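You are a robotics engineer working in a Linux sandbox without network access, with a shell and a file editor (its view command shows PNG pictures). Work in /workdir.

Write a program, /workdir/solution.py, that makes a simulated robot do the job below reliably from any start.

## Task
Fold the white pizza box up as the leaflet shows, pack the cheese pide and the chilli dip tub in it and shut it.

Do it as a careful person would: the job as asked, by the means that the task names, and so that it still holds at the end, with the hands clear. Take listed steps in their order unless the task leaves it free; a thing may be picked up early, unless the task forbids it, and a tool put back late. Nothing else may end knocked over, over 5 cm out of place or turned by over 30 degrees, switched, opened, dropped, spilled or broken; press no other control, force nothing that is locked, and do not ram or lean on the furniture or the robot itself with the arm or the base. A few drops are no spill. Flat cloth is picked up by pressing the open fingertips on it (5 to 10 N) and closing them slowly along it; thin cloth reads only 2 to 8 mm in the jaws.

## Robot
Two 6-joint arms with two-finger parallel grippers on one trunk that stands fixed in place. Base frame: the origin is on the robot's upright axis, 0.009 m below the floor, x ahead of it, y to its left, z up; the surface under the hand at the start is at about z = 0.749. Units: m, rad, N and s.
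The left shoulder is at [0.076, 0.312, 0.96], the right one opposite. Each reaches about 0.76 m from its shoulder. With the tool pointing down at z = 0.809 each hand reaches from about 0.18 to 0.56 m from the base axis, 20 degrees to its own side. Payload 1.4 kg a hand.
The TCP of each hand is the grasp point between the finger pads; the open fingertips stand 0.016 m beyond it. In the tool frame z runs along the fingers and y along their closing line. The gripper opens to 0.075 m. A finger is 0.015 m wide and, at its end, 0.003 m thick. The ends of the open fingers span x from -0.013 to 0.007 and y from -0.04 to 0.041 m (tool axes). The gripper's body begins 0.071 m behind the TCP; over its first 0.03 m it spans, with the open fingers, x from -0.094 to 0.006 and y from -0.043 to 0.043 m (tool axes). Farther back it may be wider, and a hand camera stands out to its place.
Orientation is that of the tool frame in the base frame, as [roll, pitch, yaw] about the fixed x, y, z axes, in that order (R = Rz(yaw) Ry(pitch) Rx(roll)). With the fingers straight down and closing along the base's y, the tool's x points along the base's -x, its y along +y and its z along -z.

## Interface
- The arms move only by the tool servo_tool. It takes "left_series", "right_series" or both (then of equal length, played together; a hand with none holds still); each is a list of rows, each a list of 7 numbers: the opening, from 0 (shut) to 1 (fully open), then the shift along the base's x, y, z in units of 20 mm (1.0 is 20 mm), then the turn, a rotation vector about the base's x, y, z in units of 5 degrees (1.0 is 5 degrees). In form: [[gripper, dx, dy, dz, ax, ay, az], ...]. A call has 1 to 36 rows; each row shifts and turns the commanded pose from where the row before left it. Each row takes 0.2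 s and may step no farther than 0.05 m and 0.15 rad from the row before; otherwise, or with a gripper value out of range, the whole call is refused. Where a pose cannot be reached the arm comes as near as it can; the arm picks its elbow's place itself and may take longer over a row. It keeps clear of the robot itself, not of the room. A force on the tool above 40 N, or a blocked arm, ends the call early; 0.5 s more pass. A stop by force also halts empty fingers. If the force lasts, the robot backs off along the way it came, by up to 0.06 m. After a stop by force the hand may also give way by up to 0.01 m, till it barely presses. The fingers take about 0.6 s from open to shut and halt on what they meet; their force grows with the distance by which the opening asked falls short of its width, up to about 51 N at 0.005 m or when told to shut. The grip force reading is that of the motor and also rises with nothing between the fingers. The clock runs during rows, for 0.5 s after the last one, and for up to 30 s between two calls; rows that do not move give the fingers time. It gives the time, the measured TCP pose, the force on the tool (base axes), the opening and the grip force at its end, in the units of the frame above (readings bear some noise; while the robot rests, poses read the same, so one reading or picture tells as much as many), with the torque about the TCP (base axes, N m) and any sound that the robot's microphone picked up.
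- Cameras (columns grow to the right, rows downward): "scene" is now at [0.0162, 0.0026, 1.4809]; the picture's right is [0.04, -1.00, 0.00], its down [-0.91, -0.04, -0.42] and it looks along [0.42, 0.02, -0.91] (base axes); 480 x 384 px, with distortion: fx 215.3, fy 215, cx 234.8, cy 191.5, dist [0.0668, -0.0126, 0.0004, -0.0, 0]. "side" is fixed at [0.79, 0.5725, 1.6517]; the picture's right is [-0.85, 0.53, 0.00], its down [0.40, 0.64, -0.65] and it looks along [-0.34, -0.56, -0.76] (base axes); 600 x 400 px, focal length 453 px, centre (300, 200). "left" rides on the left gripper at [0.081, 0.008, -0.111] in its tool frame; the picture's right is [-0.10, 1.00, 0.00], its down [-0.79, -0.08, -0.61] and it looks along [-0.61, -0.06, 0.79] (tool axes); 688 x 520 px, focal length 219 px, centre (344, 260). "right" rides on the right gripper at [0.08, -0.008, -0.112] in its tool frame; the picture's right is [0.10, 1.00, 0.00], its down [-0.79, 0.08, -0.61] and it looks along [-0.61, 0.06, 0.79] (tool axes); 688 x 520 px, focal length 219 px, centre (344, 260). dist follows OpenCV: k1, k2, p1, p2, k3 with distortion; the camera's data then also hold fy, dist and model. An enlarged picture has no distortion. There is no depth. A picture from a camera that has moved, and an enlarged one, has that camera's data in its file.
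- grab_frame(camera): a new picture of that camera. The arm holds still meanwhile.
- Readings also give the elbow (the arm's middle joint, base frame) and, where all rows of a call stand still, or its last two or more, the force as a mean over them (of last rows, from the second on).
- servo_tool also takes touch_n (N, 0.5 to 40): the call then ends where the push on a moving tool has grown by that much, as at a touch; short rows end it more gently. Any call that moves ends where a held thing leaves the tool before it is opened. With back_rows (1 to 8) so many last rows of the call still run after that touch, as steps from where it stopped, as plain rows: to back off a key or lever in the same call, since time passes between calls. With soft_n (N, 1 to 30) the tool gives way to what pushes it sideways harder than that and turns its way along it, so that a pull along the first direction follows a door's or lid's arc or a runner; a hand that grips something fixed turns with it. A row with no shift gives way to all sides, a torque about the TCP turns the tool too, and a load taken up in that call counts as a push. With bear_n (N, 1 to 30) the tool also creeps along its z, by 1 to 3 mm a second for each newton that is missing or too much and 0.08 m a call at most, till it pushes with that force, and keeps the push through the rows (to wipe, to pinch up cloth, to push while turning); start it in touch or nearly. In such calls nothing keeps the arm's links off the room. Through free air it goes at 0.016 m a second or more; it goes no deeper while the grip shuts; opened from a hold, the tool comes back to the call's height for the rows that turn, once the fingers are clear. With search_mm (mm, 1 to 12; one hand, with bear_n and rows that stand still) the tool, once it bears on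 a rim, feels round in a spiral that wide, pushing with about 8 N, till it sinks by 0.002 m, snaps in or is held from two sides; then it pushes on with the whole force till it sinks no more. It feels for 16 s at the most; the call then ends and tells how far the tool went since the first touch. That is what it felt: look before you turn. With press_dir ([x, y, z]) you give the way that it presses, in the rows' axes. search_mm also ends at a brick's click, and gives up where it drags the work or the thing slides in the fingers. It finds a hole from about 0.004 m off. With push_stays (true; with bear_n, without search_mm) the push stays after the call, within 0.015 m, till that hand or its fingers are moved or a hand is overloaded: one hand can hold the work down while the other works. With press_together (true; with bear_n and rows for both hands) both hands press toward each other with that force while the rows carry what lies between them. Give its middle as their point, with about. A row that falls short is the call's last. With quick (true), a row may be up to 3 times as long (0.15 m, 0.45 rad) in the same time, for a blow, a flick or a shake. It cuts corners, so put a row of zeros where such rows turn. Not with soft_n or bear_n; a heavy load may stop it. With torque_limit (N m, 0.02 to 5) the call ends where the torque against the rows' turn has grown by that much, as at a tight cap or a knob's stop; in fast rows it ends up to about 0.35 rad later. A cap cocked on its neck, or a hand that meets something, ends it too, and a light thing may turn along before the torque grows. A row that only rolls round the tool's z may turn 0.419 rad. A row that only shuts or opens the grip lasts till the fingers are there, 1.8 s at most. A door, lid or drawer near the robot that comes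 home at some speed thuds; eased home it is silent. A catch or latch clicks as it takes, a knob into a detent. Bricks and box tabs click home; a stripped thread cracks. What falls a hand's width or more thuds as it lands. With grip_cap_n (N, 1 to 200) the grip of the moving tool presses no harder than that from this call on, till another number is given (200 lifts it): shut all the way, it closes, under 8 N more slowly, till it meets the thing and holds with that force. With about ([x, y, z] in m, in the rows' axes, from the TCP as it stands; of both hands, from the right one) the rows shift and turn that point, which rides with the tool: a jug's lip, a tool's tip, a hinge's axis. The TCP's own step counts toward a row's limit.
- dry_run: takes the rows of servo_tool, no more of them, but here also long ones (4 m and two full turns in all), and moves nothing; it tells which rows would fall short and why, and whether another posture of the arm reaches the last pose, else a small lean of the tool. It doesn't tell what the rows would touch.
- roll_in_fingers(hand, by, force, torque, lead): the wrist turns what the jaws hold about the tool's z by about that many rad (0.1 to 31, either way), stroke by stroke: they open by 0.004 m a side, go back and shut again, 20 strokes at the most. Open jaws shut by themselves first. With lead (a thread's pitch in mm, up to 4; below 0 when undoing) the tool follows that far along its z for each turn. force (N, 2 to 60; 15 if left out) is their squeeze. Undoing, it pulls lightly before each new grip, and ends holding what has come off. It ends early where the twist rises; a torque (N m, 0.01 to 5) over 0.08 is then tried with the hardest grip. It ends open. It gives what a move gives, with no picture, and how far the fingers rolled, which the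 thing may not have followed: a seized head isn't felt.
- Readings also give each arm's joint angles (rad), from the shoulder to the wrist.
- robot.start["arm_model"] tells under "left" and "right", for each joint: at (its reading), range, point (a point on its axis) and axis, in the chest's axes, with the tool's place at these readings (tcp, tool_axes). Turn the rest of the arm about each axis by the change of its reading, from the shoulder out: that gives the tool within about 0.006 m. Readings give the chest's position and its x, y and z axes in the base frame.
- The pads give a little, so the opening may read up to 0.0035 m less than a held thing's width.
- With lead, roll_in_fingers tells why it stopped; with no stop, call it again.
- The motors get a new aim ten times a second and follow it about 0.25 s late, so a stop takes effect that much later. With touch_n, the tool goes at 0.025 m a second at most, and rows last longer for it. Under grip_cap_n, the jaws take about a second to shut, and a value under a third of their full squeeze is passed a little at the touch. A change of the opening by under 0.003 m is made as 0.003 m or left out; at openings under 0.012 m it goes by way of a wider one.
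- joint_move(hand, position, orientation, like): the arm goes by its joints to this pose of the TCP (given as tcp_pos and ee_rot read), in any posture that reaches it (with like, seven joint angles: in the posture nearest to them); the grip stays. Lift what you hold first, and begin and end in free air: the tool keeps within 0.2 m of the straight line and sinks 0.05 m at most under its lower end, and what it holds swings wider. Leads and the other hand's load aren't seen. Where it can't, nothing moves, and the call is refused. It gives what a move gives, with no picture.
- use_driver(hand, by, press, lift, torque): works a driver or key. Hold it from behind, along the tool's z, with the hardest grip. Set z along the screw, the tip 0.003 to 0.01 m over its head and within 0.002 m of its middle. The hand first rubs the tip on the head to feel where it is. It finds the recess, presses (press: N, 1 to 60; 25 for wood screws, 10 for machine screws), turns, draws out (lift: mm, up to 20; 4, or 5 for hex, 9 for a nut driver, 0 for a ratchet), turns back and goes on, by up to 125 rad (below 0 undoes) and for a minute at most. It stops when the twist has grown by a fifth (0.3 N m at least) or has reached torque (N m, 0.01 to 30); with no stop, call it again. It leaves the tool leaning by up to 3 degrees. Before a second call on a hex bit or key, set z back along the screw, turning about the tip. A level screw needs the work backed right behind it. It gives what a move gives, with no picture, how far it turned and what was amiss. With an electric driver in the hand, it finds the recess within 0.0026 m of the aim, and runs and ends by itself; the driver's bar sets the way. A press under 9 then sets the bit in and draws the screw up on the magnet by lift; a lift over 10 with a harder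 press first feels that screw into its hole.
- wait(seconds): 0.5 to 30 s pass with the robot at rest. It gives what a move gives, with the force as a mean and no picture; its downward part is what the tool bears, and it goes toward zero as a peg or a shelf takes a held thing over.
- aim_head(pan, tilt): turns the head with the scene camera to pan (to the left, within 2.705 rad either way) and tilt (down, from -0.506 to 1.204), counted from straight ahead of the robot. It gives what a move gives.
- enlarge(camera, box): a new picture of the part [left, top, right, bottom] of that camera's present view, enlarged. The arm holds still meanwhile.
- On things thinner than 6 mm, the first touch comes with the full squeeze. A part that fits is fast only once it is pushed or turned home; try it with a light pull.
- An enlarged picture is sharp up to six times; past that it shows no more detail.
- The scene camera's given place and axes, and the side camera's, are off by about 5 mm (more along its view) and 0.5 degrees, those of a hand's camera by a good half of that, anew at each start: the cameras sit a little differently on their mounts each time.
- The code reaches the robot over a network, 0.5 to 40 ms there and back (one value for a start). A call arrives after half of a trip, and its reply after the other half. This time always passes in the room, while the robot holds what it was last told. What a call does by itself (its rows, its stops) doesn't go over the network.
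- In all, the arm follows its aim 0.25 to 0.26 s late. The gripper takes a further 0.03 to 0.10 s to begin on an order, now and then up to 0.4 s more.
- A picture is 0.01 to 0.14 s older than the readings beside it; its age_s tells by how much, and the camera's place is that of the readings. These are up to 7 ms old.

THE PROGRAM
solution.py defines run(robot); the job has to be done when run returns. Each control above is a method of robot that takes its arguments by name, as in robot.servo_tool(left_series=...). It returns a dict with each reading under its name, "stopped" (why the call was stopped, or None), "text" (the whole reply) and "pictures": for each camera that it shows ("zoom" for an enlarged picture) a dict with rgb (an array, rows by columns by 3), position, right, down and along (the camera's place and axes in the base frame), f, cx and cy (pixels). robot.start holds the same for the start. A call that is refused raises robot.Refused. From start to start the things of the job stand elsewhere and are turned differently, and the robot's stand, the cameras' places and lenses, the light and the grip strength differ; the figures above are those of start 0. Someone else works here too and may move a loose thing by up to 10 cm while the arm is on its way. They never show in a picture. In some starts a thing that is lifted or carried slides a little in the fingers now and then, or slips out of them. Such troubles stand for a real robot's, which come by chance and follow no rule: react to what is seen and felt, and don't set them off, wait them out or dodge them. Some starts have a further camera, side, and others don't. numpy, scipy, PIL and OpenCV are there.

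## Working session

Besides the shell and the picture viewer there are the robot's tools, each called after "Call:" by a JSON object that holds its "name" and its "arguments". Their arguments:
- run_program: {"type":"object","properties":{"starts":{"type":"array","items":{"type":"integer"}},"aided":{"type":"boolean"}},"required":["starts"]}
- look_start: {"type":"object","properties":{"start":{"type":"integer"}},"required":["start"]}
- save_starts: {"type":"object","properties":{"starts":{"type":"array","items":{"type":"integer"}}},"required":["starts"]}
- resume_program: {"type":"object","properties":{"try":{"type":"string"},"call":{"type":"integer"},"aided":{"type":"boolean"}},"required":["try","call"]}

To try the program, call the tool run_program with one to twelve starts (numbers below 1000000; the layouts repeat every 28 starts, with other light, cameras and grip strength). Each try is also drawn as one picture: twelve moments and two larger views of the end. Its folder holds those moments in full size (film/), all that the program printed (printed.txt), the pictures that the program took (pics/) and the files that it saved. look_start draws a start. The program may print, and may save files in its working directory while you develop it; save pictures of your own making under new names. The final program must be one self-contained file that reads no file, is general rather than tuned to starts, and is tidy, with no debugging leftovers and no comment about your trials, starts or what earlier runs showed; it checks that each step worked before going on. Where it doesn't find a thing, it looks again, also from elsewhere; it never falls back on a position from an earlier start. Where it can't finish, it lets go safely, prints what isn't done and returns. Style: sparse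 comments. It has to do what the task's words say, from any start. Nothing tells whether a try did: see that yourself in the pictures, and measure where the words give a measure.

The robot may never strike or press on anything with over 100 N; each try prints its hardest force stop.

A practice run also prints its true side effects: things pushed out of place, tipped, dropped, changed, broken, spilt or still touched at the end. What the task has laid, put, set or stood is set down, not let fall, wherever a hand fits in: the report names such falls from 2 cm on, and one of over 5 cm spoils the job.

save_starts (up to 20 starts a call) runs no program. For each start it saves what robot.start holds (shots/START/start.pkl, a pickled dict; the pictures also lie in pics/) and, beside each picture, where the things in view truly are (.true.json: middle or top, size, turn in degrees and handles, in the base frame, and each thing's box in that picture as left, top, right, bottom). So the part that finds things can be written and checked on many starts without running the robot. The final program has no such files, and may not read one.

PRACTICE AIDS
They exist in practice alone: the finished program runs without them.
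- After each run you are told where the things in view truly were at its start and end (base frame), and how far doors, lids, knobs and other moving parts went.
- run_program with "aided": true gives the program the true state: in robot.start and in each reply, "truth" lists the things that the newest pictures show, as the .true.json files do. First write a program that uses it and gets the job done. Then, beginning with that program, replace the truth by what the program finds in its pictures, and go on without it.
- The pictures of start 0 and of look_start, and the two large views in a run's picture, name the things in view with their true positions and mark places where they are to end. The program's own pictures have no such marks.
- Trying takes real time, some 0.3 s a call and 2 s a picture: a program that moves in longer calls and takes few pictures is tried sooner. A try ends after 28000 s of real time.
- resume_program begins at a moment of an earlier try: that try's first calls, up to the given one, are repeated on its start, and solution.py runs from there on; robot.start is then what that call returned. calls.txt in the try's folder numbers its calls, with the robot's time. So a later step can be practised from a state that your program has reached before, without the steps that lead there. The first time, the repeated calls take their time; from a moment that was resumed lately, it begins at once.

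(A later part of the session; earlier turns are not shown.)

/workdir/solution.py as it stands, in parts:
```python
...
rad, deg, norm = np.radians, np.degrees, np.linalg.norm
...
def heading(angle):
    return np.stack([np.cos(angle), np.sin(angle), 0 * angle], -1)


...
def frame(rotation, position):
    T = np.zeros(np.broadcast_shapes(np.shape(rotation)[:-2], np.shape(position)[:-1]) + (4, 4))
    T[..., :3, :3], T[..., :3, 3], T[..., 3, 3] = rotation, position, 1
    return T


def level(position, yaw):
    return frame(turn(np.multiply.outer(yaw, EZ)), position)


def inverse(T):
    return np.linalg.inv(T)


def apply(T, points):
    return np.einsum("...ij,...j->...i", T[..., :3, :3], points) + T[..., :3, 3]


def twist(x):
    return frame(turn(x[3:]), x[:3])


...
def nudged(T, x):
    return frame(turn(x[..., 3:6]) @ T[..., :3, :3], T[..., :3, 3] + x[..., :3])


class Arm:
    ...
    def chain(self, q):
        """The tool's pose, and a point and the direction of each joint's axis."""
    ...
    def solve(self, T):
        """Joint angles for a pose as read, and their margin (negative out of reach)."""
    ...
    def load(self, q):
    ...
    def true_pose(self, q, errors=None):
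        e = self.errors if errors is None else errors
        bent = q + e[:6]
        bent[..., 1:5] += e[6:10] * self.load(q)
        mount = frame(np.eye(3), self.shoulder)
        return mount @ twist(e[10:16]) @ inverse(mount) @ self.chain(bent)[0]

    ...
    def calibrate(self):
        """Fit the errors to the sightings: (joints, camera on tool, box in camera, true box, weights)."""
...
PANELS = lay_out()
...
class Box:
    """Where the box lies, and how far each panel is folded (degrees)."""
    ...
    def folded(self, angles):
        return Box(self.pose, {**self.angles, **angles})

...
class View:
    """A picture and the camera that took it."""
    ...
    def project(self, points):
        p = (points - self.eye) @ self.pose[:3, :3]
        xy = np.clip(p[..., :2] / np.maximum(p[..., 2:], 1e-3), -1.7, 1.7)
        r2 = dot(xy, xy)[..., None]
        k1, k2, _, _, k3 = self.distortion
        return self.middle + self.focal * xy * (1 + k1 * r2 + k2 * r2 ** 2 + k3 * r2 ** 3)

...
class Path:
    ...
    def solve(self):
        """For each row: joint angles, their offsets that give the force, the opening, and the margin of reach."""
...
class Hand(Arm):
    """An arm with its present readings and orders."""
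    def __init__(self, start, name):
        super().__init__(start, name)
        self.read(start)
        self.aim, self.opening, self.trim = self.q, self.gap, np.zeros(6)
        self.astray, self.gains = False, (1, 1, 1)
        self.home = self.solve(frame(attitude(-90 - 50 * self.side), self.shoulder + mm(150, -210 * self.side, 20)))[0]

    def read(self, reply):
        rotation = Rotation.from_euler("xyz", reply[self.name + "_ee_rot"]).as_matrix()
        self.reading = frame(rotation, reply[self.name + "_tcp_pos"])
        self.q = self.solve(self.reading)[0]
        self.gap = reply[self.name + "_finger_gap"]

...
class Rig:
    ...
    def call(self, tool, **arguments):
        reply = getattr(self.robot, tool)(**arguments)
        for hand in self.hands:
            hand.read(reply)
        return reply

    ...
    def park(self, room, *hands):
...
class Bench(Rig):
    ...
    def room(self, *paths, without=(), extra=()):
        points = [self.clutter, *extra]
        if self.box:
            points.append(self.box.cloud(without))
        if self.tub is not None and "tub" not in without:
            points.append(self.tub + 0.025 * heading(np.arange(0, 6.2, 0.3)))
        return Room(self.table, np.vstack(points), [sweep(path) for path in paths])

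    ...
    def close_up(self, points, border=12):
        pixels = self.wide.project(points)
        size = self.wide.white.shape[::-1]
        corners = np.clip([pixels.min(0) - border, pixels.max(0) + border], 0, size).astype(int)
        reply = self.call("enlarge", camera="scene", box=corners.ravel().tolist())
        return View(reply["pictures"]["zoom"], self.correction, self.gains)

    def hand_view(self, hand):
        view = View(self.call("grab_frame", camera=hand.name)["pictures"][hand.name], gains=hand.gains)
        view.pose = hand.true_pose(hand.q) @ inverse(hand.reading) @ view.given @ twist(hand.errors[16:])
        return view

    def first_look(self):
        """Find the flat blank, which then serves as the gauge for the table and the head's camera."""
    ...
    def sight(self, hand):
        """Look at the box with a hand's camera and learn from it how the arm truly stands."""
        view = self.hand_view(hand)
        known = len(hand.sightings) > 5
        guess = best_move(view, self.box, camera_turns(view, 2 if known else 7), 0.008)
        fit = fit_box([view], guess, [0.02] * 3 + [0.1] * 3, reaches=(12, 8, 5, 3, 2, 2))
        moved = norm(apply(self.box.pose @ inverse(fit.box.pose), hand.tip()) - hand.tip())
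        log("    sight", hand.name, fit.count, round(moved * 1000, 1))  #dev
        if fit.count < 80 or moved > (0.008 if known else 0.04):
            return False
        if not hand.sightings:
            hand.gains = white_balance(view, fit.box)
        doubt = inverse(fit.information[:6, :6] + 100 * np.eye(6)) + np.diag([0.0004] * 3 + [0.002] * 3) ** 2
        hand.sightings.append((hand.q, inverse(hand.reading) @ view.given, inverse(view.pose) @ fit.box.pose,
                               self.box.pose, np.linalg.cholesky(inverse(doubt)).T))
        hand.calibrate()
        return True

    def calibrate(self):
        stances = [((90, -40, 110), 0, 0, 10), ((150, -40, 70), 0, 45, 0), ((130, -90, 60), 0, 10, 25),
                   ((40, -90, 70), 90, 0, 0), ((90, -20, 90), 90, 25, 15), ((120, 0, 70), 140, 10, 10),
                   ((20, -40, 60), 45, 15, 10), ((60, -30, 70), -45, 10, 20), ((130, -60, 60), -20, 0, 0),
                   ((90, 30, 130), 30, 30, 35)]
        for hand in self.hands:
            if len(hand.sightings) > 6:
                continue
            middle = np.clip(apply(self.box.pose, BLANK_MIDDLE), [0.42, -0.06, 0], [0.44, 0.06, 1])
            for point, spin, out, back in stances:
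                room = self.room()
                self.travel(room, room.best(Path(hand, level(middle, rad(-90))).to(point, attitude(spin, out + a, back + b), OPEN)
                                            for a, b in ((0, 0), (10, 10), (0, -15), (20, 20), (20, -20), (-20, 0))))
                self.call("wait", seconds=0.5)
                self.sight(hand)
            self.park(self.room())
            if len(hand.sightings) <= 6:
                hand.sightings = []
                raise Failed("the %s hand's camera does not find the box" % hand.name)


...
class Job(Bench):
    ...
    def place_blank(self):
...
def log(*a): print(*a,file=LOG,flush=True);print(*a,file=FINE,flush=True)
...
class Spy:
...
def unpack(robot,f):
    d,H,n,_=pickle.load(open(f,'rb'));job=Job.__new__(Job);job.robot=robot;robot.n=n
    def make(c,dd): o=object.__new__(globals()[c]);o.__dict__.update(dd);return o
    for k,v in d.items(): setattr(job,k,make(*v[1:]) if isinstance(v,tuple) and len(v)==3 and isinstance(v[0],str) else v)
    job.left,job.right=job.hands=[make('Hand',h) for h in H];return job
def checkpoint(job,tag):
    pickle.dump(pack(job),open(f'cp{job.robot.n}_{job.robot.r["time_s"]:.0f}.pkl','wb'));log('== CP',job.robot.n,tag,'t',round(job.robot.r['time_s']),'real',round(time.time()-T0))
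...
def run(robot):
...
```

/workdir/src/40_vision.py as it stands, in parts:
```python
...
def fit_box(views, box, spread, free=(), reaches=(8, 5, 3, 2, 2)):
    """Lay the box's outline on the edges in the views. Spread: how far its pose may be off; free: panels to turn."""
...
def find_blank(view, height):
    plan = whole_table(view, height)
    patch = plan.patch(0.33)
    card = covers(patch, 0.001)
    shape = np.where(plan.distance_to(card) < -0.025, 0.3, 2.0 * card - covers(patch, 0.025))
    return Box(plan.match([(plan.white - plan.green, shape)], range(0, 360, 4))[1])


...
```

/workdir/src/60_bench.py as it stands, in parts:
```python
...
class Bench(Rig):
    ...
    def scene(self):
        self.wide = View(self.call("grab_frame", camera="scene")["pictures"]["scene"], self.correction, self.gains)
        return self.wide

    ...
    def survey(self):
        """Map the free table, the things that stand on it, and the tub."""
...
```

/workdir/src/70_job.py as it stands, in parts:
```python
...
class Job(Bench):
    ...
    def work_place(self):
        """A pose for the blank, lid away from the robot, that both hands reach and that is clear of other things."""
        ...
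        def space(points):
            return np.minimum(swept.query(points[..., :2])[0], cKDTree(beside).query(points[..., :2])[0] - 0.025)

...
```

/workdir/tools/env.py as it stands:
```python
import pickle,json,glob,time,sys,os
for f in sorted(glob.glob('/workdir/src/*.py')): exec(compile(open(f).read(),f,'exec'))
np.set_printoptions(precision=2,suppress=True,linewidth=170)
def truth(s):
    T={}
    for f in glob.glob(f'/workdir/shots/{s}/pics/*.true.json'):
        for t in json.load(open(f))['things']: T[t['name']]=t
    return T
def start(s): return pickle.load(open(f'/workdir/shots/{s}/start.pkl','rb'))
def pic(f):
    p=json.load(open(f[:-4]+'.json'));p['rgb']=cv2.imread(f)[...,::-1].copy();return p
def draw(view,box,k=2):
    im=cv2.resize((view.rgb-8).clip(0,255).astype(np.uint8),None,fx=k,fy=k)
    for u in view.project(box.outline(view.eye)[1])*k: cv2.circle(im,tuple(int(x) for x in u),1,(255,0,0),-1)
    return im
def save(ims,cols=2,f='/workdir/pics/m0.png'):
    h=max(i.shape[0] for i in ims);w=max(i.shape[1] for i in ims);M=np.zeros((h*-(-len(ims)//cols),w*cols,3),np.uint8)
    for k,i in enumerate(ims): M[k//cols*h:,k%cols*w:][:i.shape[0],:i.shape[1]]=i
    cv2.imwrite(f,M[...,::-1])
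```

Call:
{"name": "run_program", "arguments": {"starts": [20], "aided": true}}

```text
start 20: the program ran to its end; ended at 7 s after 3 calls; force stops 0; side effects: none; picture: runs/017_start20/film.png
truly, at the start (base frame, m): white pizza box middle [0.525, 0.017, 0.739], turned 71.0 degrees; cheese pide middle [0.669, 0.385, 0.754], turned 71.0 degrees; white pizza box inside top [0.523, 0.017, 0.74], turned 71.0 degrees; chilli dip tub middle [0.523, -0.296, 0.753], turned 176.0 degrees; white pizza box left lid wing middle [0.305, -0.048, 0.739], turned to 0.0 degrees (shut 90.0, open 0.0); white pizza box left back ear middle [0.389, -0.088, 0.739], turned to 0.0 degrees (shut 90.0, open 0.0); white pizza box left side middle [0.477, -0.119, 0.739], turned to 0.0 degrees (shut 90.0, open 0.0); white pizza box lid middle [0.352, 0.078, 0.739], turned to 0.0 degrees (shut 90.0, open 0.0); white pizza box back wall middle [0.436, 0.048, 0.739], turned to -0.0 degrees (shut 90.0, open 0.0); white pizza box lid flap middle [0.272, 0.106, 0.739], turned to 0.0 degrees (shut 90.0, open 0.0); white pizza box left front ear middle [0.568, -0.151, 0.739], turned to -0.0 degrees (shut 90.0, open 0.0); white pizza box front wall middle [0.614, -0.015, 0.739], turned to -0.0 degrees (shut 90.0, open 0.0); white pizza box right lid wing middle [0.394, 0.205, 0.739], turned to 0.0 degrees (shut 90.0, open 0.0); white pizza box wall top middle [0.638, -0.023, 0.739], turned to -0.0 degrees (shut 90.0, open 0.0); white pizza box right back ear middle [0.485, 0.183, 0.739], turned to 0.0 degrees (shut 90.0, open 0.0); white pizza box inner wall middle [0.662, -0.032, 0.739], turned to -0.0 degrees (shut 90.0, open 0.0)
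truly, at the end (base frame, m): white pizza box middle [0.525, 0.017, 0.739], turned 71.0 degrees; cheese pide middle [0.669, 0.385, 0.754], turned 71.0 degrees; white pizza box inside top [0.523, 0.017, 0.74], turned 71.0 degrees; chilli dip tub middle [0.523, -0.296, 0.753], turned 176.0 degrees; white pizza box right lid wing middle [0.394, 0.205, 0.739], turned to 0.0 degrees (shut 90.0, open 0.0)
truly, parts that move: white pizza box left lid wing turns from 90 (shut) to 0 (open) degrees: 0 at the start, 0 to 0 on the way, 0 at the end; white pizza box left back ear turns from 90 (shut) to 0 (open) degrees: 0 at the start, 0 to 0 on the way, 0 at the end; white pizza box left side turns from 90 (shut) to 0 (open) degrees: 0 at the start, 0 to 0 on the way, 0 at the end; white pizza box lid turns from 90 (shut) to 0 (open) degrees: 0 at the start, 0 to 0 on the way, 0 at the end; white pizza box back wall turns from 90 (shut) to 0 (open) degrees: -0 at the start, -0 to -0 on the way, -0 at the end; white pizza box lid flap turns from 90 (shut) to 0 (open) degrees: 0 at the start, 0 to 0 on the way, 0 at the end; white pizza box left front ear turns from 90 (shut) to 0 (open) degrees: -0 at the start, -0 to -0 on the way, -0 at the end; white pizza box front wall turns from 90 (shut) to 0 (open) degrees: -0 at the start, -0 to -0 on the way, -0 at the end
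```

```bash
cd /workdir && tools/lg | head -70
```

```text
#### 017_start20
Traceback (most recent call last):
 File "solution.py", line 1107, in run
 try: script(job,t>1)
 ~~~~~~^^^^^^^^^
 File "solution.py", line 1110, in script
 job.first_look();job.calibrate();checkpoint(job,'cal');job.place_blank();checkpoint(job,'placed')
 ~~~~~~~~~~~~~~^^
 File "solution.py", line 818, in first_look
 view = self.scene()
 File "solution.py", line 798, in scene
 self.wide = View(self.call("grab_frame", camera="scene")["pictures"]["scene"], self.correction, self.gains)
 ~~~~~~~~~^^^^^^^^^^^^^^^^^^^^^^^^^^^^^^
 File "solution.py", line 679, in call
 hand.read(reply)
 ~~~~~~~~~^^^^^^^
 File "solution.py", line 595, in read
 rotation = Rotation.from_euler("xyz", reply[self.name + "_ee_rot"]).as_matrix()
 ~~~~~^^^^^^^^^^^^^^^^^^^^^^^
KeyError: 'left_ee_rot'
```

```bash
cd /workdir && cat > tools/ed.py <<'E'
def ed(f,*pairs):
    f='/workdir/'+f if '/' in f else __import__('glob').glob(f'/workdir/src/{f}*')[0];s=open(f).read()
    for a,b in zip(pairs[::2],pairs[1::2]):
        assert s.count(a)==1,(f,s.count(a),a);s=s.replace(a,b)
    open(f,'w').write(s)
def cut(f,a,b,new):
    f=__import__('glob').glob(f'/workdir/src/{f}*')[0];s=open(f).read();assert s.count(a)==1,(s.count(a),a);i=s.index(a);j=s.index(b,i+1) if b else len(s)
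    open(f,'w').write(s[:i]+new+s[j:])
E
python3 - <<'E'
exec(open('tools/ed.py').read())
ed('50','''        self.reading = frame(rotation, reply[self.name + "_tcp_pos"])
        self.q = self.solve(self.reading)[0]''','''        self.q = self.solve(frame(rotation, reply[self.name + "_tcp_pos"]))[0]''',
'''        self.astray, self.gains = False, (1, 1, 1)
''','''        self.astray, self.gains = False, (1, 1, 1)
        self.mount = inverse(self.chain(self.q)[0]) @ View(start["pictures"][name]).given
''')
ed('60','self.call("grab_frame", camera="scene")','self.robot.grab_frame(camera="scene")','self.call("enlarge", camera','self.robot.enlarge(camera',
'''        view = View(self.call("grab_frame", camera=hand.name)["pictures"][hand.name], gains=hand.gains)
        view.pose = hand.true_pose(hand.q) @ inverse(hand.reading) @ view.given @ twist(hand.errors[16:])''',
'''        self.call("wait", seconds=0.5)
        view = View(self.robot.grab_frame(camera=hand.name)["pictures"][hand.name], gains=hand.gains)
        view.pose = hand.true_pose(hand.q) @ hand.mount @ twist(hand.errors[16:])''',
'(hand.q, inverse(hand.reading) @ view.given,','(hand.q, hand.mount,','''                self.call("wait", seconds=0.5)
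''','')
E
tools/build <<'E'
def script(job,resumed):
    job.first_look();job.calibrate();checkpoint(job,'cal');job.place_blank();checkpoint(job,'placed')
E
cat > tools/fake.py <<'E'
"""offline dry run: fake.py START [checkpoint]  (perfect tracking, drawn pictures, no physics)"""
import sys,os,pickle,json,glob
os.makedirs('/tmp/fk',exist_ok=True);cp=os.path.abspath(sys.argv[2]) if sys.argv[2:] else None;os.chdir('/tmp/fk');exec(compile(open('/workdir/solution.py').read(),'/workdir/solution.py','exec'))
n=int(sys.argv[1]);st=pickle.load(open(f'/workdir/shots/{n}/start.pkl','rb'));T={t['name']:t for f in glob.glob(f'/workdir/shots/{n}/pics/*.true.json') for t in json.load(open(f))['things']}
class Fake:
    Refused=KeyError
    def __init__(s):
        s.start=st;s.H={h:Hand(st,h) for h in('left','right')};s.r=dict(st);b=T['white pizza box'];s.box=Box(level(np.array(b['centre'])-[0,0,.0015],rad(b['yaw'])));s.tub=np.array(T['chilli dip tub']['centre'])+[0,0,.016]
    def servo_tool(s,**k):
        for h,H in s.H.items():
            rows=k.get(h+'_series') or [];assert len(rows)<=36;P=H.chain(H.q)[0]
            for r in np.array(rows):
                assert norm(r[1:4])<=2.5 and norm(r[4:])<=1.71;P=nudged(P,np.r_[r[1:4]*.02,r[4:]*rad(5)]);H.q,m=H.solve(P);s.r[h+'_finger_gap']=r[0]*.075
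                if m<0: log('REACH',h,H.q)
            s.r[h+'_tcp_pos']=P[:3,3];s.r[h+'_ee_rot']=Rotation.from_matrix(P[:3,:3]).as_euler('xyz');s.r['time_s']+=.25+.1*len(rows)
        return dict(s.r)
    def draw(s,p,P=None):
        p={k:v for k,v in p.items() if k not in('dist','fy')}
        if P is not None: p.update(right=P[:3,0],down=P[:3,1],along=P[:3,2],position=P[:3,3])
        v=View(p);im=np.zeros_like(p['rgb']);im[:]=(90,130,70);fill=lambda X,c:cv2.fillPoly(im,[np.int32((v.project(X)-.5)*16)],c,8,4)
        for F,pn in zip(s.box.frames,PANELS.values()): fill(apply(F,np.vstack([np.linspace(a,b,9) for a,b in zip(pn.corners,np.roll(pn.corners,-1,0))])+[0,0,.0015]),(220,)*3)
        for r,c in((.0245,(230,)*3),(.0165,(200,40,30))): fill(s.tub+r*heading(np.arange(0,6.2,.2)),c)
        return {**p,'rgb':im}
    def grab_frame(s,camera):
        H=s.H.get(camera);return {**s.r,'pictures':{camera:s.draw(st['pictures'][camera],H and H.true_pose(H.q)@H.mount)}}
    def enlarge(s,camera,box):
        p=dict(st['pictures'][camera]);k=min(480/(box[2]-box[0]),384/(box[3]-box[1]));p.update(f=p['f']*k,cx=(p['cx']-box[0])*k,cy=(p['cy']-box[1])*k);return {**s.r,'pictures':{'zoom':s.draw(p)}}
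    def __getattr__(s,n): return lambda **k:dict(s.r)
f=Fake()
if cp:
    job=unpack(Spy(f),cp);f.box=job.box;f.tub=job.tub
    for h in job.hands: f.H[h.name].q=h.aim;f.H[h.name].errors=h.errors;f.r[h.name+'_finger_gap']=h.opening
    Job.sight=lambda s,h:True
    def look(s,**r): s.park(s.room());s.box=s.box.folded({k.replace('_',' '):np.clip(92,*v) for k,v in r.items()})
    Job.look=look
    try: script(job,True)
    except Exception: log(traceback.format_exc()[-900:])
else: run(f)
E
timeout 100 python3 tools/fake.py 20; grep -v 'sight\|plan' /tmp/fk/log.txt | head -20;  grep plan /tmp/fk/log.txt | head -26 | tr -s ' \n' ' '
```

```text
== CP 66 cal t 45 real 6
  goal [0.35 0.  ] -89.99999999999999 miss [-175.  -17.] -161.0
     l.press (169 296 -6) e(0 -4 -9) F(0 0 0) r.press (134 505 -24) e(1 -16 -27) F(0 0 0) 
     l.drag (232 487 -19) e(-1 -11 -22) F(0 0 0) r.drag (93 302 -9) e(2 -9 -12) F(0 0 0) 
     l.leave (233 498 45) e(0 0 0) F(0 0 0) r.leave (90 311 45) e(0 0 0) F(0 0 0) 
   look 75 444/500 [525.  17.] 71 
  goal [0.35 0.  ] -89.99999999999999 miss [-175.  -17.] -161.0
     l.press (169 296 -6) e(0 -4 -9) F(0 0 0) r.press (134 505 -24) e(1 -16 -27) F(0 0 0) 
     l.drag (232 487 -19) e(-1 -11 -22) F(0 0 0) r.drag (93 302 -9) e(2 -9 -12) F(0 0 0) 
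     l.leave (233 498 45) e(0 0 0) F(0 0 0) r.leave (90 311 45) e(0 0 0) F(0 0 0) 
   look 84 444/500 [525.  17.] 71 
  goal [0.35 0.  ] -89.99999999999999 miss [-175.  -17.] -161.0
     l.press (169 296 -6) e(0 -4 -9) F(0 0 0) r.press (134 505 -24) e(1 -16 -27) F(0 0 0) 
     l.drag (232 487 -19) e(-1 -11 -22) F(0 0 0) r.drag (93 302 -9) e(2 -9 -12) F(0 0 0) 
     l.leave (233 498 45) e(0 0 0) F(0 0 0) r.leave (90 311 45) e(0 0 0) F(0 0 0) 
   look 93 445/500 [525.  17.] 71 
  goal [0.35 0.  ] -89.99999999999999 miss [-175.  -17.] -161.0
     l.press (169 296 -6) e(0 -4 -9) F(0 0 0) r.press (134 505 -24) e(1 -16 -27) F(0 0 0) 
     l.drag (232 487 -19) e(-1 -11 -22) F(0 0 0) r.drag (93 302 -9) e(2 -9 -12) F(0 0 0) 
     l.leave (233 498 45) e(0 0 0) F(0 0 0) r.leave (90 311 45) e(0 0 0) F(0 0 0) 
 plan left 65 plan left 49 plan left 26 plan left 61 plan left 93 plan left 15 plan left 73 plan left 70 plan left 68 plan left 90 plan right 56 plan right 50 plan right 26 plan right 48 plan right 94 plan right 17 plan right 73 plan right 60 plan right 62 plan right 101 plan right 17 plan left 17 plan right 17 plan left 17 plan right 17 plan left 17 
```

Call:
{"name": "run_program", "arguments": {"starts": [20,25], "aided": true}}

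```text
start 20: the program ran to its end; ended at 325 s after 181 calls; force stops 0; side effects: none; picture: runs/018_start20/film.png
truly, at the start (base frame, m): white pizza box middle [0.525, 0.017, 0.739], turned 71.0 degrees; cheese pide middle [0.669, 0.385, 0.754], turned 71.0 degrees; white pizza box inside top [0.523, 0.017, 0.74], turned 71.0 degrees; chilli dip tub middle [0.523, -0.296, 0.753], turned 176.0 degrees; white pizza box left lid wing middle [0.305, -0.048, 0.739], turned to 0.0 degrees (shut 90.0, open 0.0); white pizza box left back ear middle [0.389, -0.088, 0.739], turned to 0.0 degrees (shut 90.0, open 0.0); white pizza box left side middle [0.477, -0.119, 0.739], turned to 0.0 degrees (shut 90.0, open 0.0); white pizza box lid middle [0.352, 0.078, 0.739], turned to 0.0 degrees (shut 90.0, open 0.0); white pizza box back wall middle [0.436, 0.048, 0.739], turned to -0.0 degrees (shut 90.0, open 0.0); white pizza box lid flap middle [0.272, 0.106, 0.739], turned to 0.0 degrees (shut 90.0, open 0.0); white pizza box left front ear middle [0.568, -0.151, 0.739], turned to -0.0 degrees (shut 90.0, open 0.0); white pizza box front wall middle [0.614, -0.015, 0.739], turned to -0.0 degrees (shut 90.0, open 0.0); white pizza box right lid wing middle [0.394, 0.205, 0.739], turned to 0.0 degrees (shut 90.0, open 0.0); white pizza box wall top middle [0.638, -0.023, 0.739], turned to -0.0 degrees (shut 90.0, open 0.0); white pizza box right back ear middle [0.485, 0.183, 0.739], turned to 0.0 degrees (shut 90.0, open 0.0); white pizza box inner wall middle [0.662, -0.032, 0.739], turned to -0.0 degrees (shut 90.0, open 0.0)
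truly, at the end (base frame, m): white pizza box middle [0.361, -0.049, 0.739], turned -90.0 degrees; cheese pide middle [0.669, 0.385, 0.754], turned 71.0 degrees; white pizza box inside top [0.363, -0.049, 0.74], turned -90.0 degrees; chilli dip tub middle [0.486, -0.352, 0.753], turned 176.0 degrees; white pizza box right front ear middle [0.264, -0.193, 0.739], turned to 0.0 degrees (shut 90.0, open 0.0); white pizza box right side middle [0.361, -0.193, 0.739], turned to -0.0 degrees (shut 90.0, open 0.0)
truly, parts that move: white pizza box left lid wing turns from 90 (shut) to 0 (open) degrees: 0 at the start, 0 to 0 on the way, 0 at the end; white pizza box left back ear turns from 90 (shut) to 0 (open) degrees: 0 at the start, 0 to 0.1 on the way, 0.1 at the end; white pizza box left side turns from 90 (shut) to 0 (open) degrees: 0 at the start, 0 to 0 on the way, -0 at the end; white pizza box lid turns from 90 (shut) to 0 (open) degrees: 0 at the start, 0 to 0 on the way, -0 at the end; white pizza box back wall turns from 90 (shut) to 0 (open) degrees: -0 at the start, -0 to -0 on the way, -0 at the end; white pizza box lid flap turns from 90 (shut) to 0 (open) degrees: 0 at the start, 0 to 0.1 on the way, 0 at the end; white pizza box left front ear turns from 90 (shut) to 0 (open) degrees: -0 at the start, -0 to 0.1 on the way, 0.1 at the end; white pizza box front wall turns from 90 (shut) to 0 (open) degrees: -0 at the start, -0 to 0.1 on the way, 0 at the end

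start 25: the program ran to its end; ended at 206 s after 123 calls; force stops 0; side effects: none; picture: runs/018_start25/film.png
truly, at the start (base frame, m): white pizza box middle [0.47, -0.112, 0.747], turned -96.0 degrees; cheese pide middle [0.39, 0.215, 0.763], turned -36.0 degrees; white pizza box inside top [0.471, -0.112, 0.749], turned -96.0 degrees; chilli dip tub middle [0.371, -0.325, 0.762], turned -95.0 degrees; white pizza box right front ear middle [0.359, -0.246, 0.747], turned to -0.0 degrees (shut 90.0, open 0.0); white pizza box left front ear middle [0.388, 0.041, 0.747], turned to -0.0 degrees (shut 90.0, open 0.0); white pizza box inner wall middle [0.325, -0.097, 0.747], turned to 0.0 degrees (shut 90.0, open 0.0); white pizza box right side middle [0.455, -0.256, 0.747], turned to 0.0 degrees (shut 90.0, open 0.0); white pizza box wall top middle [0.35, -0.1, 0.747], turned to -0.0 degrees (shut 90.0, open 0.0); white pizza box front wall middle [0.376, -0.103, 0.747], turned to -0.0 degrees (shut 90.0, open 0.0); white pizza box left side middle [0.484, 0.031, 0.747], turned to 0.0 degrees (shut 90.0, open 0.0); pide board middle [0.39, 0.215, 0.749], turned -124.0 degrees; white pizza box right back ear middle [0.548, -0.265, 0.747], turned to 0.0 degrees (shut 90.0, open 0.0); white pizza box back wall middle [0.563, -0.122, 0.747], turned to -0.0 degrees (shut 90.0, open 0.0); white pizza box left back ear middle [0.578, 0.021, 0.747], turned to 0.0 degrees (shut 90.0, open 0.0); white pizza box right lid wing middle [0.641, -0.265, 0.747], turned to 0.0 degrees (shut 90.0, open 0.0)
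truly, at the end (base frame, m): white pizza box middle [0.367, -0.084, 0.747], turned -95.0 degrees; cheese pide middle [0.39, 0.215, 0.763], turned -36.0 degrees; white pizza box inside top [0.369, -0.084, 0.749], turned -95.0 degrees; chilli dip tub middle [0.395, -0.376, 0.762], turned -95.0 degrees; white pizza box right front ear middle [0.257, -0.218, 0.747], turned to 0.1 degrees (shut 90.0, open 0.0); white pizza box right side middle [0.354, -0.227, 0.747], turned to -0.0 degrees (shut 90.0, open 0.0); pide board middle [0.39, 0.215, 0.749], turned -124.0 degrees; white pizza box right back ear middle [0.447, -0.236, 0.747], turned to 0.1 degrees (shut 90.0, open 0.0)
truly, parts that move: white pizza box right front ear turns from 90 (shut) to 0 (open) degrees: -0 at the start, -0 to 0.1 on the way, 0.1 at the end; white pizza box left front ear turns from 90 (shut) to 0 (open) degrees: -0 at the start, -0 to -0 on the way, 0 at the end; white pizza box inner wall turns from 90 (shut) to 0 (open) degrees: 0 at the start, 0 to 0 on the way, -0 at the end; white pizza box right side turns from 90 (shut) to 0 (open) degrees: 0 at the start, 0 to 0 on the way, -0 at the end; white pizza box wall top turns from 90 (shut) to 0 (open) degrees: -0 at the start, -0 to -0 on the way, -0 at the end; white pizza box front wall turns from 90 (shut) to 0 (open) degrees: -0 at the start, -0 to -0 on the way, 0 at the end; white pizza box left side turns from 90 (shut) to 0 (open) degrees: 0 at the start, 0 to 0 on the way, -0 at the end; white pizza box right back ear turns from 90 (shut) to 0 (open) degrees: 0 at the start, 0 to 0.1 on the way, 0.1 at the end
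```

```bash
cd /workdir && tools/lg 'plan|sight' | head -70; tools/lg | grep sight | awk '{printf "%s:%s ",$3,$4}'
```

```text
#### 018_start20
== CP 66 cal t 102 real 68
 goal [0.35 0. ] -89.99999999999999 miss [-174. -16.] -161.0
 l.press (168 302 4) e(-2 1 1) F(0 0 -8) r.press (133 521 5) e(0 2 2) F(0 0 -7) 
 l.drag (240 472 2) e(7 -27 -1) F(-1 2 -8) r.drag (99 324 5) e(9 15 2) F(-2 -2 -6) box+[-47 -55 0 -46 0]
 l.leave (236 496 38) e(3 -2 -7) F(-1 0 2) r.leave (93 312 43) e(3 2 -2) F(-1 -1 1) box+[-1 -4 0 -2 0]
 look 79 510/511 [476. -42.] 23 [-1. 0.]
 goal [0.35 0. ] -94.0 miss [-126. 42.] -117.0
 l.press (169 310 4) e(-2 2 1) F(0 0 -8) r.press (170 534 5) e(0 3 2) F(0 0 -7) 
 l.drag (207 501 7) e(10 -37 4) F(0 4 -9) r.drag (139 327 4) e(4 24 1) F(-2 -3 -3) box+[-30 -4 0 -45 0]
 l.leave (200 536 38) e(2 -2 -7) F(0 0 2) r.leave (141 304 43) e(5 2 -2) F(-1 -1 2) 
 look 92 481/511 [445. -46.] -23 [-1. -1.]
 goal [0.35 0. ] -94.0 miss [-95. 46.] -71.0
 l.press (50 334 5) e(-2 2 2) F(0 0 -8) r.press (213 480 5) e(1 3 2) F(0 0 -7) 
 l.drag (125 387 5) e(-14 -18 2) F(2 2 -7) r.drag (125 257 1) e(11 16 -2) F(-2 -4 -1) box+[-10 29 0 -27 0]
 l.leave (135 402 40) e(-4 -4 -5) F(1 0 2) r.leave (118 243 44) e(4 2 -1) F(-1 -1 2) 
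 look 103 501/502 [436. -16.] -50 [-2. -0.]
 goal [0.35 0. ] -94.0 miss [-86. 16.] -44.0
 l.press (118 380 5) e(-4 2 2) F(0 0 -8) r.press (153 495 4) e(-2 1 1) F(0 0 -7) 
 l.drag (134 394 5) e(-5 -11 2) F(1 1 -8) r.drag (138 328 5) e(-2 33 2) F(-1 -3 -6) box+[-55 6 0 -28 0]
 l.leave (137 402 40) e(-2 -3 -5) F(0 1 2) r.leave (145 296 42) e(5 1 -3) F(-1 0 2) 
 look 114 502/502 [379. -11.] -78 [-2. 0.]
 goal [ 0.41 -0.01] -89.99999999999999 miss [31. 1.] -12.0
 l.press (136 395 5) e(-2 2 2) F(0 0 -8) r.press (159 369 4) e(-1 3 1) F(0 0 -8) 
 l.drag (135 420 5) e(2 -35 2) F(0 3 -9) r.drag (158 377 4) e(5 12 1) F(-1 -1 -7) box+[14 -1 0 -4 0]
 l.leave (130 451 41) e(-3 -4 -4) F(1 1 1) r.leave (158 365 44) e(5 0 -1) F(-1 0 1) box+[ 2 1 0 -1 0]
 look 123 491/491 [396. -11.] -82 [-2. -0.]
 goal [0.35 0. ] -89.99999999999999 miss [-46. 11.] -8.0
 l.press (134 421 4) e(-2 1 1) F(0 0 -8) r.press (160 375 4) e(1 3 1) F(0 0 -7) 
 l.drag (137 417 5) e(-6 22 2) F(0 -2 -7) r.drag (146 334 5) e(3 29 2) F(-2 -3 -6) box+[-20 5 0 -5 0]
 l.leave (146 394 41) e(3 -1 -4) F(-1 0 2) r.leave (148 306 42) e(5 1 -3) F(-1 0 2) box+[-2 1 0 -1 0]
 look 132 491/491 [375. -5.] -88 [-1. 0.]
 tub [ 0.52 -0.296 0.761] [ 0.521 -0.296 0.761] to [ 0.48 -0.35 0.729]
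 r.down (1 1 17) e(1 1 4) F(0 0 -1) 
 r.grip (1 0 12) e(1 0 -1) F(0 0 0) g47 
 r.carry (54 -37 14) e(0 3 4) F(0 0 -1) g47 
 r.leave (54 -42 62) e(0 -2 -3) F(0 0 1) 
 goal [ 0.37 -0.06] -89.99999999999999 miss [ -5. -55.] -2.0
 l.press (136 414 4) e(-4 0 1) F(1 0 -8) r.press (148 338 4) e(-1 3 1) F(0 0 -8) 
 l.drag (103 418 5) e(20 3 2) F(-2 0 -7) r.drag (181 345 5) e(-22 20 2) F(3 -1 -7) box+[ 5 -29 0 0 0]
 l.leave (89 417 41) e(6 2 -4) F(-1 0 1) r.leave (202 320 43) e(-1 -5 -2) F(1 0 2) box+[-1 -2 0 0 0]
 look 150 491/491 [379. -37.] -88 [-1. -1.]
 goal [0.35 0.05] -94.0 miss [-29. 87.] -6.0
 l.press (106 418 5) e(-2 0 2) F(0 0 -7) r.press (177 431 4) e(0 2 1) F(0 0 -8) 
 l.drag (178 414 5) e(-12 9 2) F(2 -1 -8) r.drag (101 407 5) e(5 22 2) F(-2 -2 -7) box+[-13 66 0 -2 0]
 l.leave (187 403 42) e(-2 -1 -3) F(1 0 1) r.leave (101 386 43) e(5 1 -2) F(-1 0 1) box+[-2 2 0 -1 0]
 look 161 490/491 [364. 32.] -91 [-1. -0.]
 goal [ 0.35 -0.05] -94.0 miss [-14. -82.] -3.0
 l.press (173 322 4) e(-2 1 1) F(0 0 -8) r.press (112 410 5) e(0 3 2) F(0 0 -7) 
 l.drag (99 306 5) e(3 -9 2) F(0 1 -8) r.drag (185 396 4) e(-11 11 1) F(2 -1 -7) box+[-14 -67 0 1 0]
 l.leave (96 315 42) e(0 -1 -3) F(0 0 1) r.leave (196 382 43) e(0 -3 -2) F(0 0 1) 
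 look 172 432/491 [350. -35.] -90 [-1. 0.]
 goal [ 0.37 -0.06] -89.99999999999999 miss [ 20. -25.] 0.0
 l.press (106 352 4) e(-2 2 1) F(0 0 -8) r.press (177 397 4) e(-1 3 1) F(0 0 -8) 
 l.drag (90 361 5) e(7 -9 2) F(-1 1 -8) r.drag (194 408 4) e(-9 -7 1) F(2 1 -8) box+[ 10 -14 0 0 0]
 l.leave (84 368 41) e(1 -2 -4) F(0 0 2) r.leave (199 412 42) e(-4 -3 -3) F(1 1 1) 
 look 181 491/491 [359. -49.] -90 [-2. -0.]
Traceback (most recent call last):
 File "solution.py", line 1107, in run
 try: script(job,t>1)
 ~~~~~~^^^^^^^^^
 File "solution.py", line 1110, in script
 job.first_look();job.calibrate();checkpoint(job,'cal');job.place_blank();checkpoint(job,'placed')
 ~~~~~~~~~~~~~~~^^
 File "solution.py", line 996, in place_blank
 raise Failed("the blank does not slide into place")
<run_path>.Failed: the blank does not slide into place

#### 018_start25
== CP 66 cal t 103 real 69
358:7.5 359:2.9 401:3.1 267:4.0 394:1.7 314:1.2 340:1.4 315:2.9 305:0.6 335:1.6 313:7.2 304:3.8 353:1.7 244:1.1 380:2.7 285:1.6 312:1.7 329:2.0 310:1.0 315:2.7 362:1.8 357:1.7 299:2.2 280:1.2 356:1.1 347:0.9 355:0.8 321:0.3 358:0.7 369:0.4 451:7.8 437:3.1 435:2.1 315:4.0 425:2.4 305:1.2 431:1.5 312:2.1 279:0.9 375:1.5 372:10.0 338:4.3 383:2.0 239:1.5 300:1.3 319:1.8 269:0.8 393:2.7 399:1.7 342:0.6 380:1.8 382:0.4 383:0.7 382:0.4 385:0.2 
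```

```bash
cd /workdir && cat >> tools/env.py <<'E'
def loadjob(f):
    os.makedirs('/tmp/fk',exist_ok=True);f=os.path.abspath(glob.glob(f)[0]);os.chdir('/tmp/fk');exec(open('/workdir/dev/dev.py').read(),globals());os.chdir('/workdir')
    class R:
        def grab_frame(s,camera): return {'pictures':{camera:s.p}}
        def enlarge(s,camera,box): return {'pictures':{'zoom':s.p}}
    return unpack(R(),f)
E
cat > /tmp/t.py <<'E'
exec(open('/workdir/tools/env.py').read())
j=loadjob('runs/018_start20/cp66*');ims=[];print(j.gains,j.left.gains)
for f in sorted(glob.glob('runs/018_start20/pics/*scene.png'))[5:9]:
    j.robot.p=pic(f);v=j.scene();j.box=fit_box([v],find_blank(v,j.table),[.02,.02,0,0,0,.1],reaches=(4,3,2,2)).box;j.survey()
    im=(j.plan.rgb-8).clip(0,255).astype(np.uint8);im[j.space<0]=(255,0,255);im[j.overhang>0]//=2;ims.append(im[::-1,::-1][60:270,20:-20]);print(j.work_place()[:2,3],j.overhang.min(),j.space.max())
save(ims,4)
E
python3 /tmp/t.py; grep -E 'goal|CP|tub' runs/018_start25/log.txt
```

```text
[0.923 0.996 1.096] [0.92  0.992 1.105]
[0.35 0.  ] -0.43915042 1.1528126
[0.35 0.  ] -0.4383628 1.1528126
[0.35 0.  ] -0.4383628 1.1528126
[0.35 0.  ] -0.4383628 1.1528126
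== CP 66 cal t 103 real 69
  tub [ 0.368 -0.328  0.779] [ 0.367 -0.325  0.779] to [ 0.39  -0.38   0.747]
  goal [ 0.35 -0.08] -94.0 miss [-116.   33.] 2.0
  goal [ 0.35 -0.08] -94.0 miss [-37.  14.] 3.0
  goal [ 0.35 -0.08] -94.0 miss [-21.   8.] 2.0
  goal [ 0.35 -0.08] -94.0 miss [-16.   5.] 2.0
  goal [ 0.35 -0.08] -94.0 miss [-15.   5.] 2.0
  goal [ 0.35 -0.08] -94.0 miss [-13.   5.] 1.0
    pickle.dump(pack(job),open(f'cp{job.robot.n}_{job.robot.r["time_s"]:.0f}.pkl','wb'));log('== CP',job.robot.n,tag,'t',round(job.robot.r['time_s']),'real',round(time.time()-T0))
```

View /workdir/pics/m0.png

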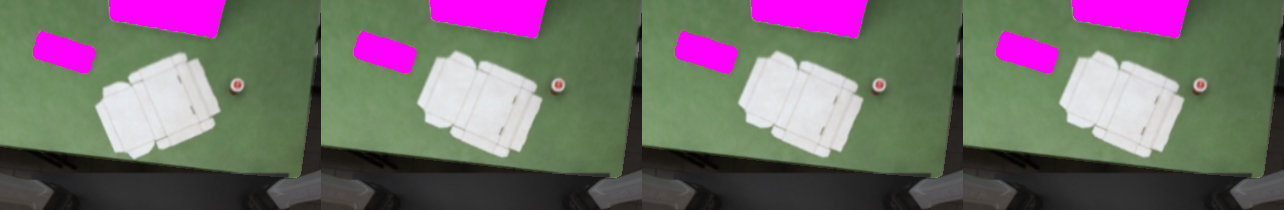

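```bash
cd /workdir && sed -i 's/\[5:9\]/[-8::2]/' /tmp/t.py; python3 /tmp/t.py; tail -4 runs/018_start25/log.txt | cut -c1-200
```

```text
[0.923 0.996 1.096] [0.92  0.992 1.105]
[ 0.41 -0.01] -0.45678762 0.7902006
[ 0.38 -0.04] -0.4527876 0.9998932
[ 0.35 -0.05] -0.45836282 0.7902006
[ 0.37 -0.06] -0.46078762 0.96551806
    return d,[h.__dict__ for h in job.hands],job.robot.n,job.robot.r['time_s']
                                                         ~~~~~~~~~~~^^^^^^^^^^
KeyError: 'time_s'
```

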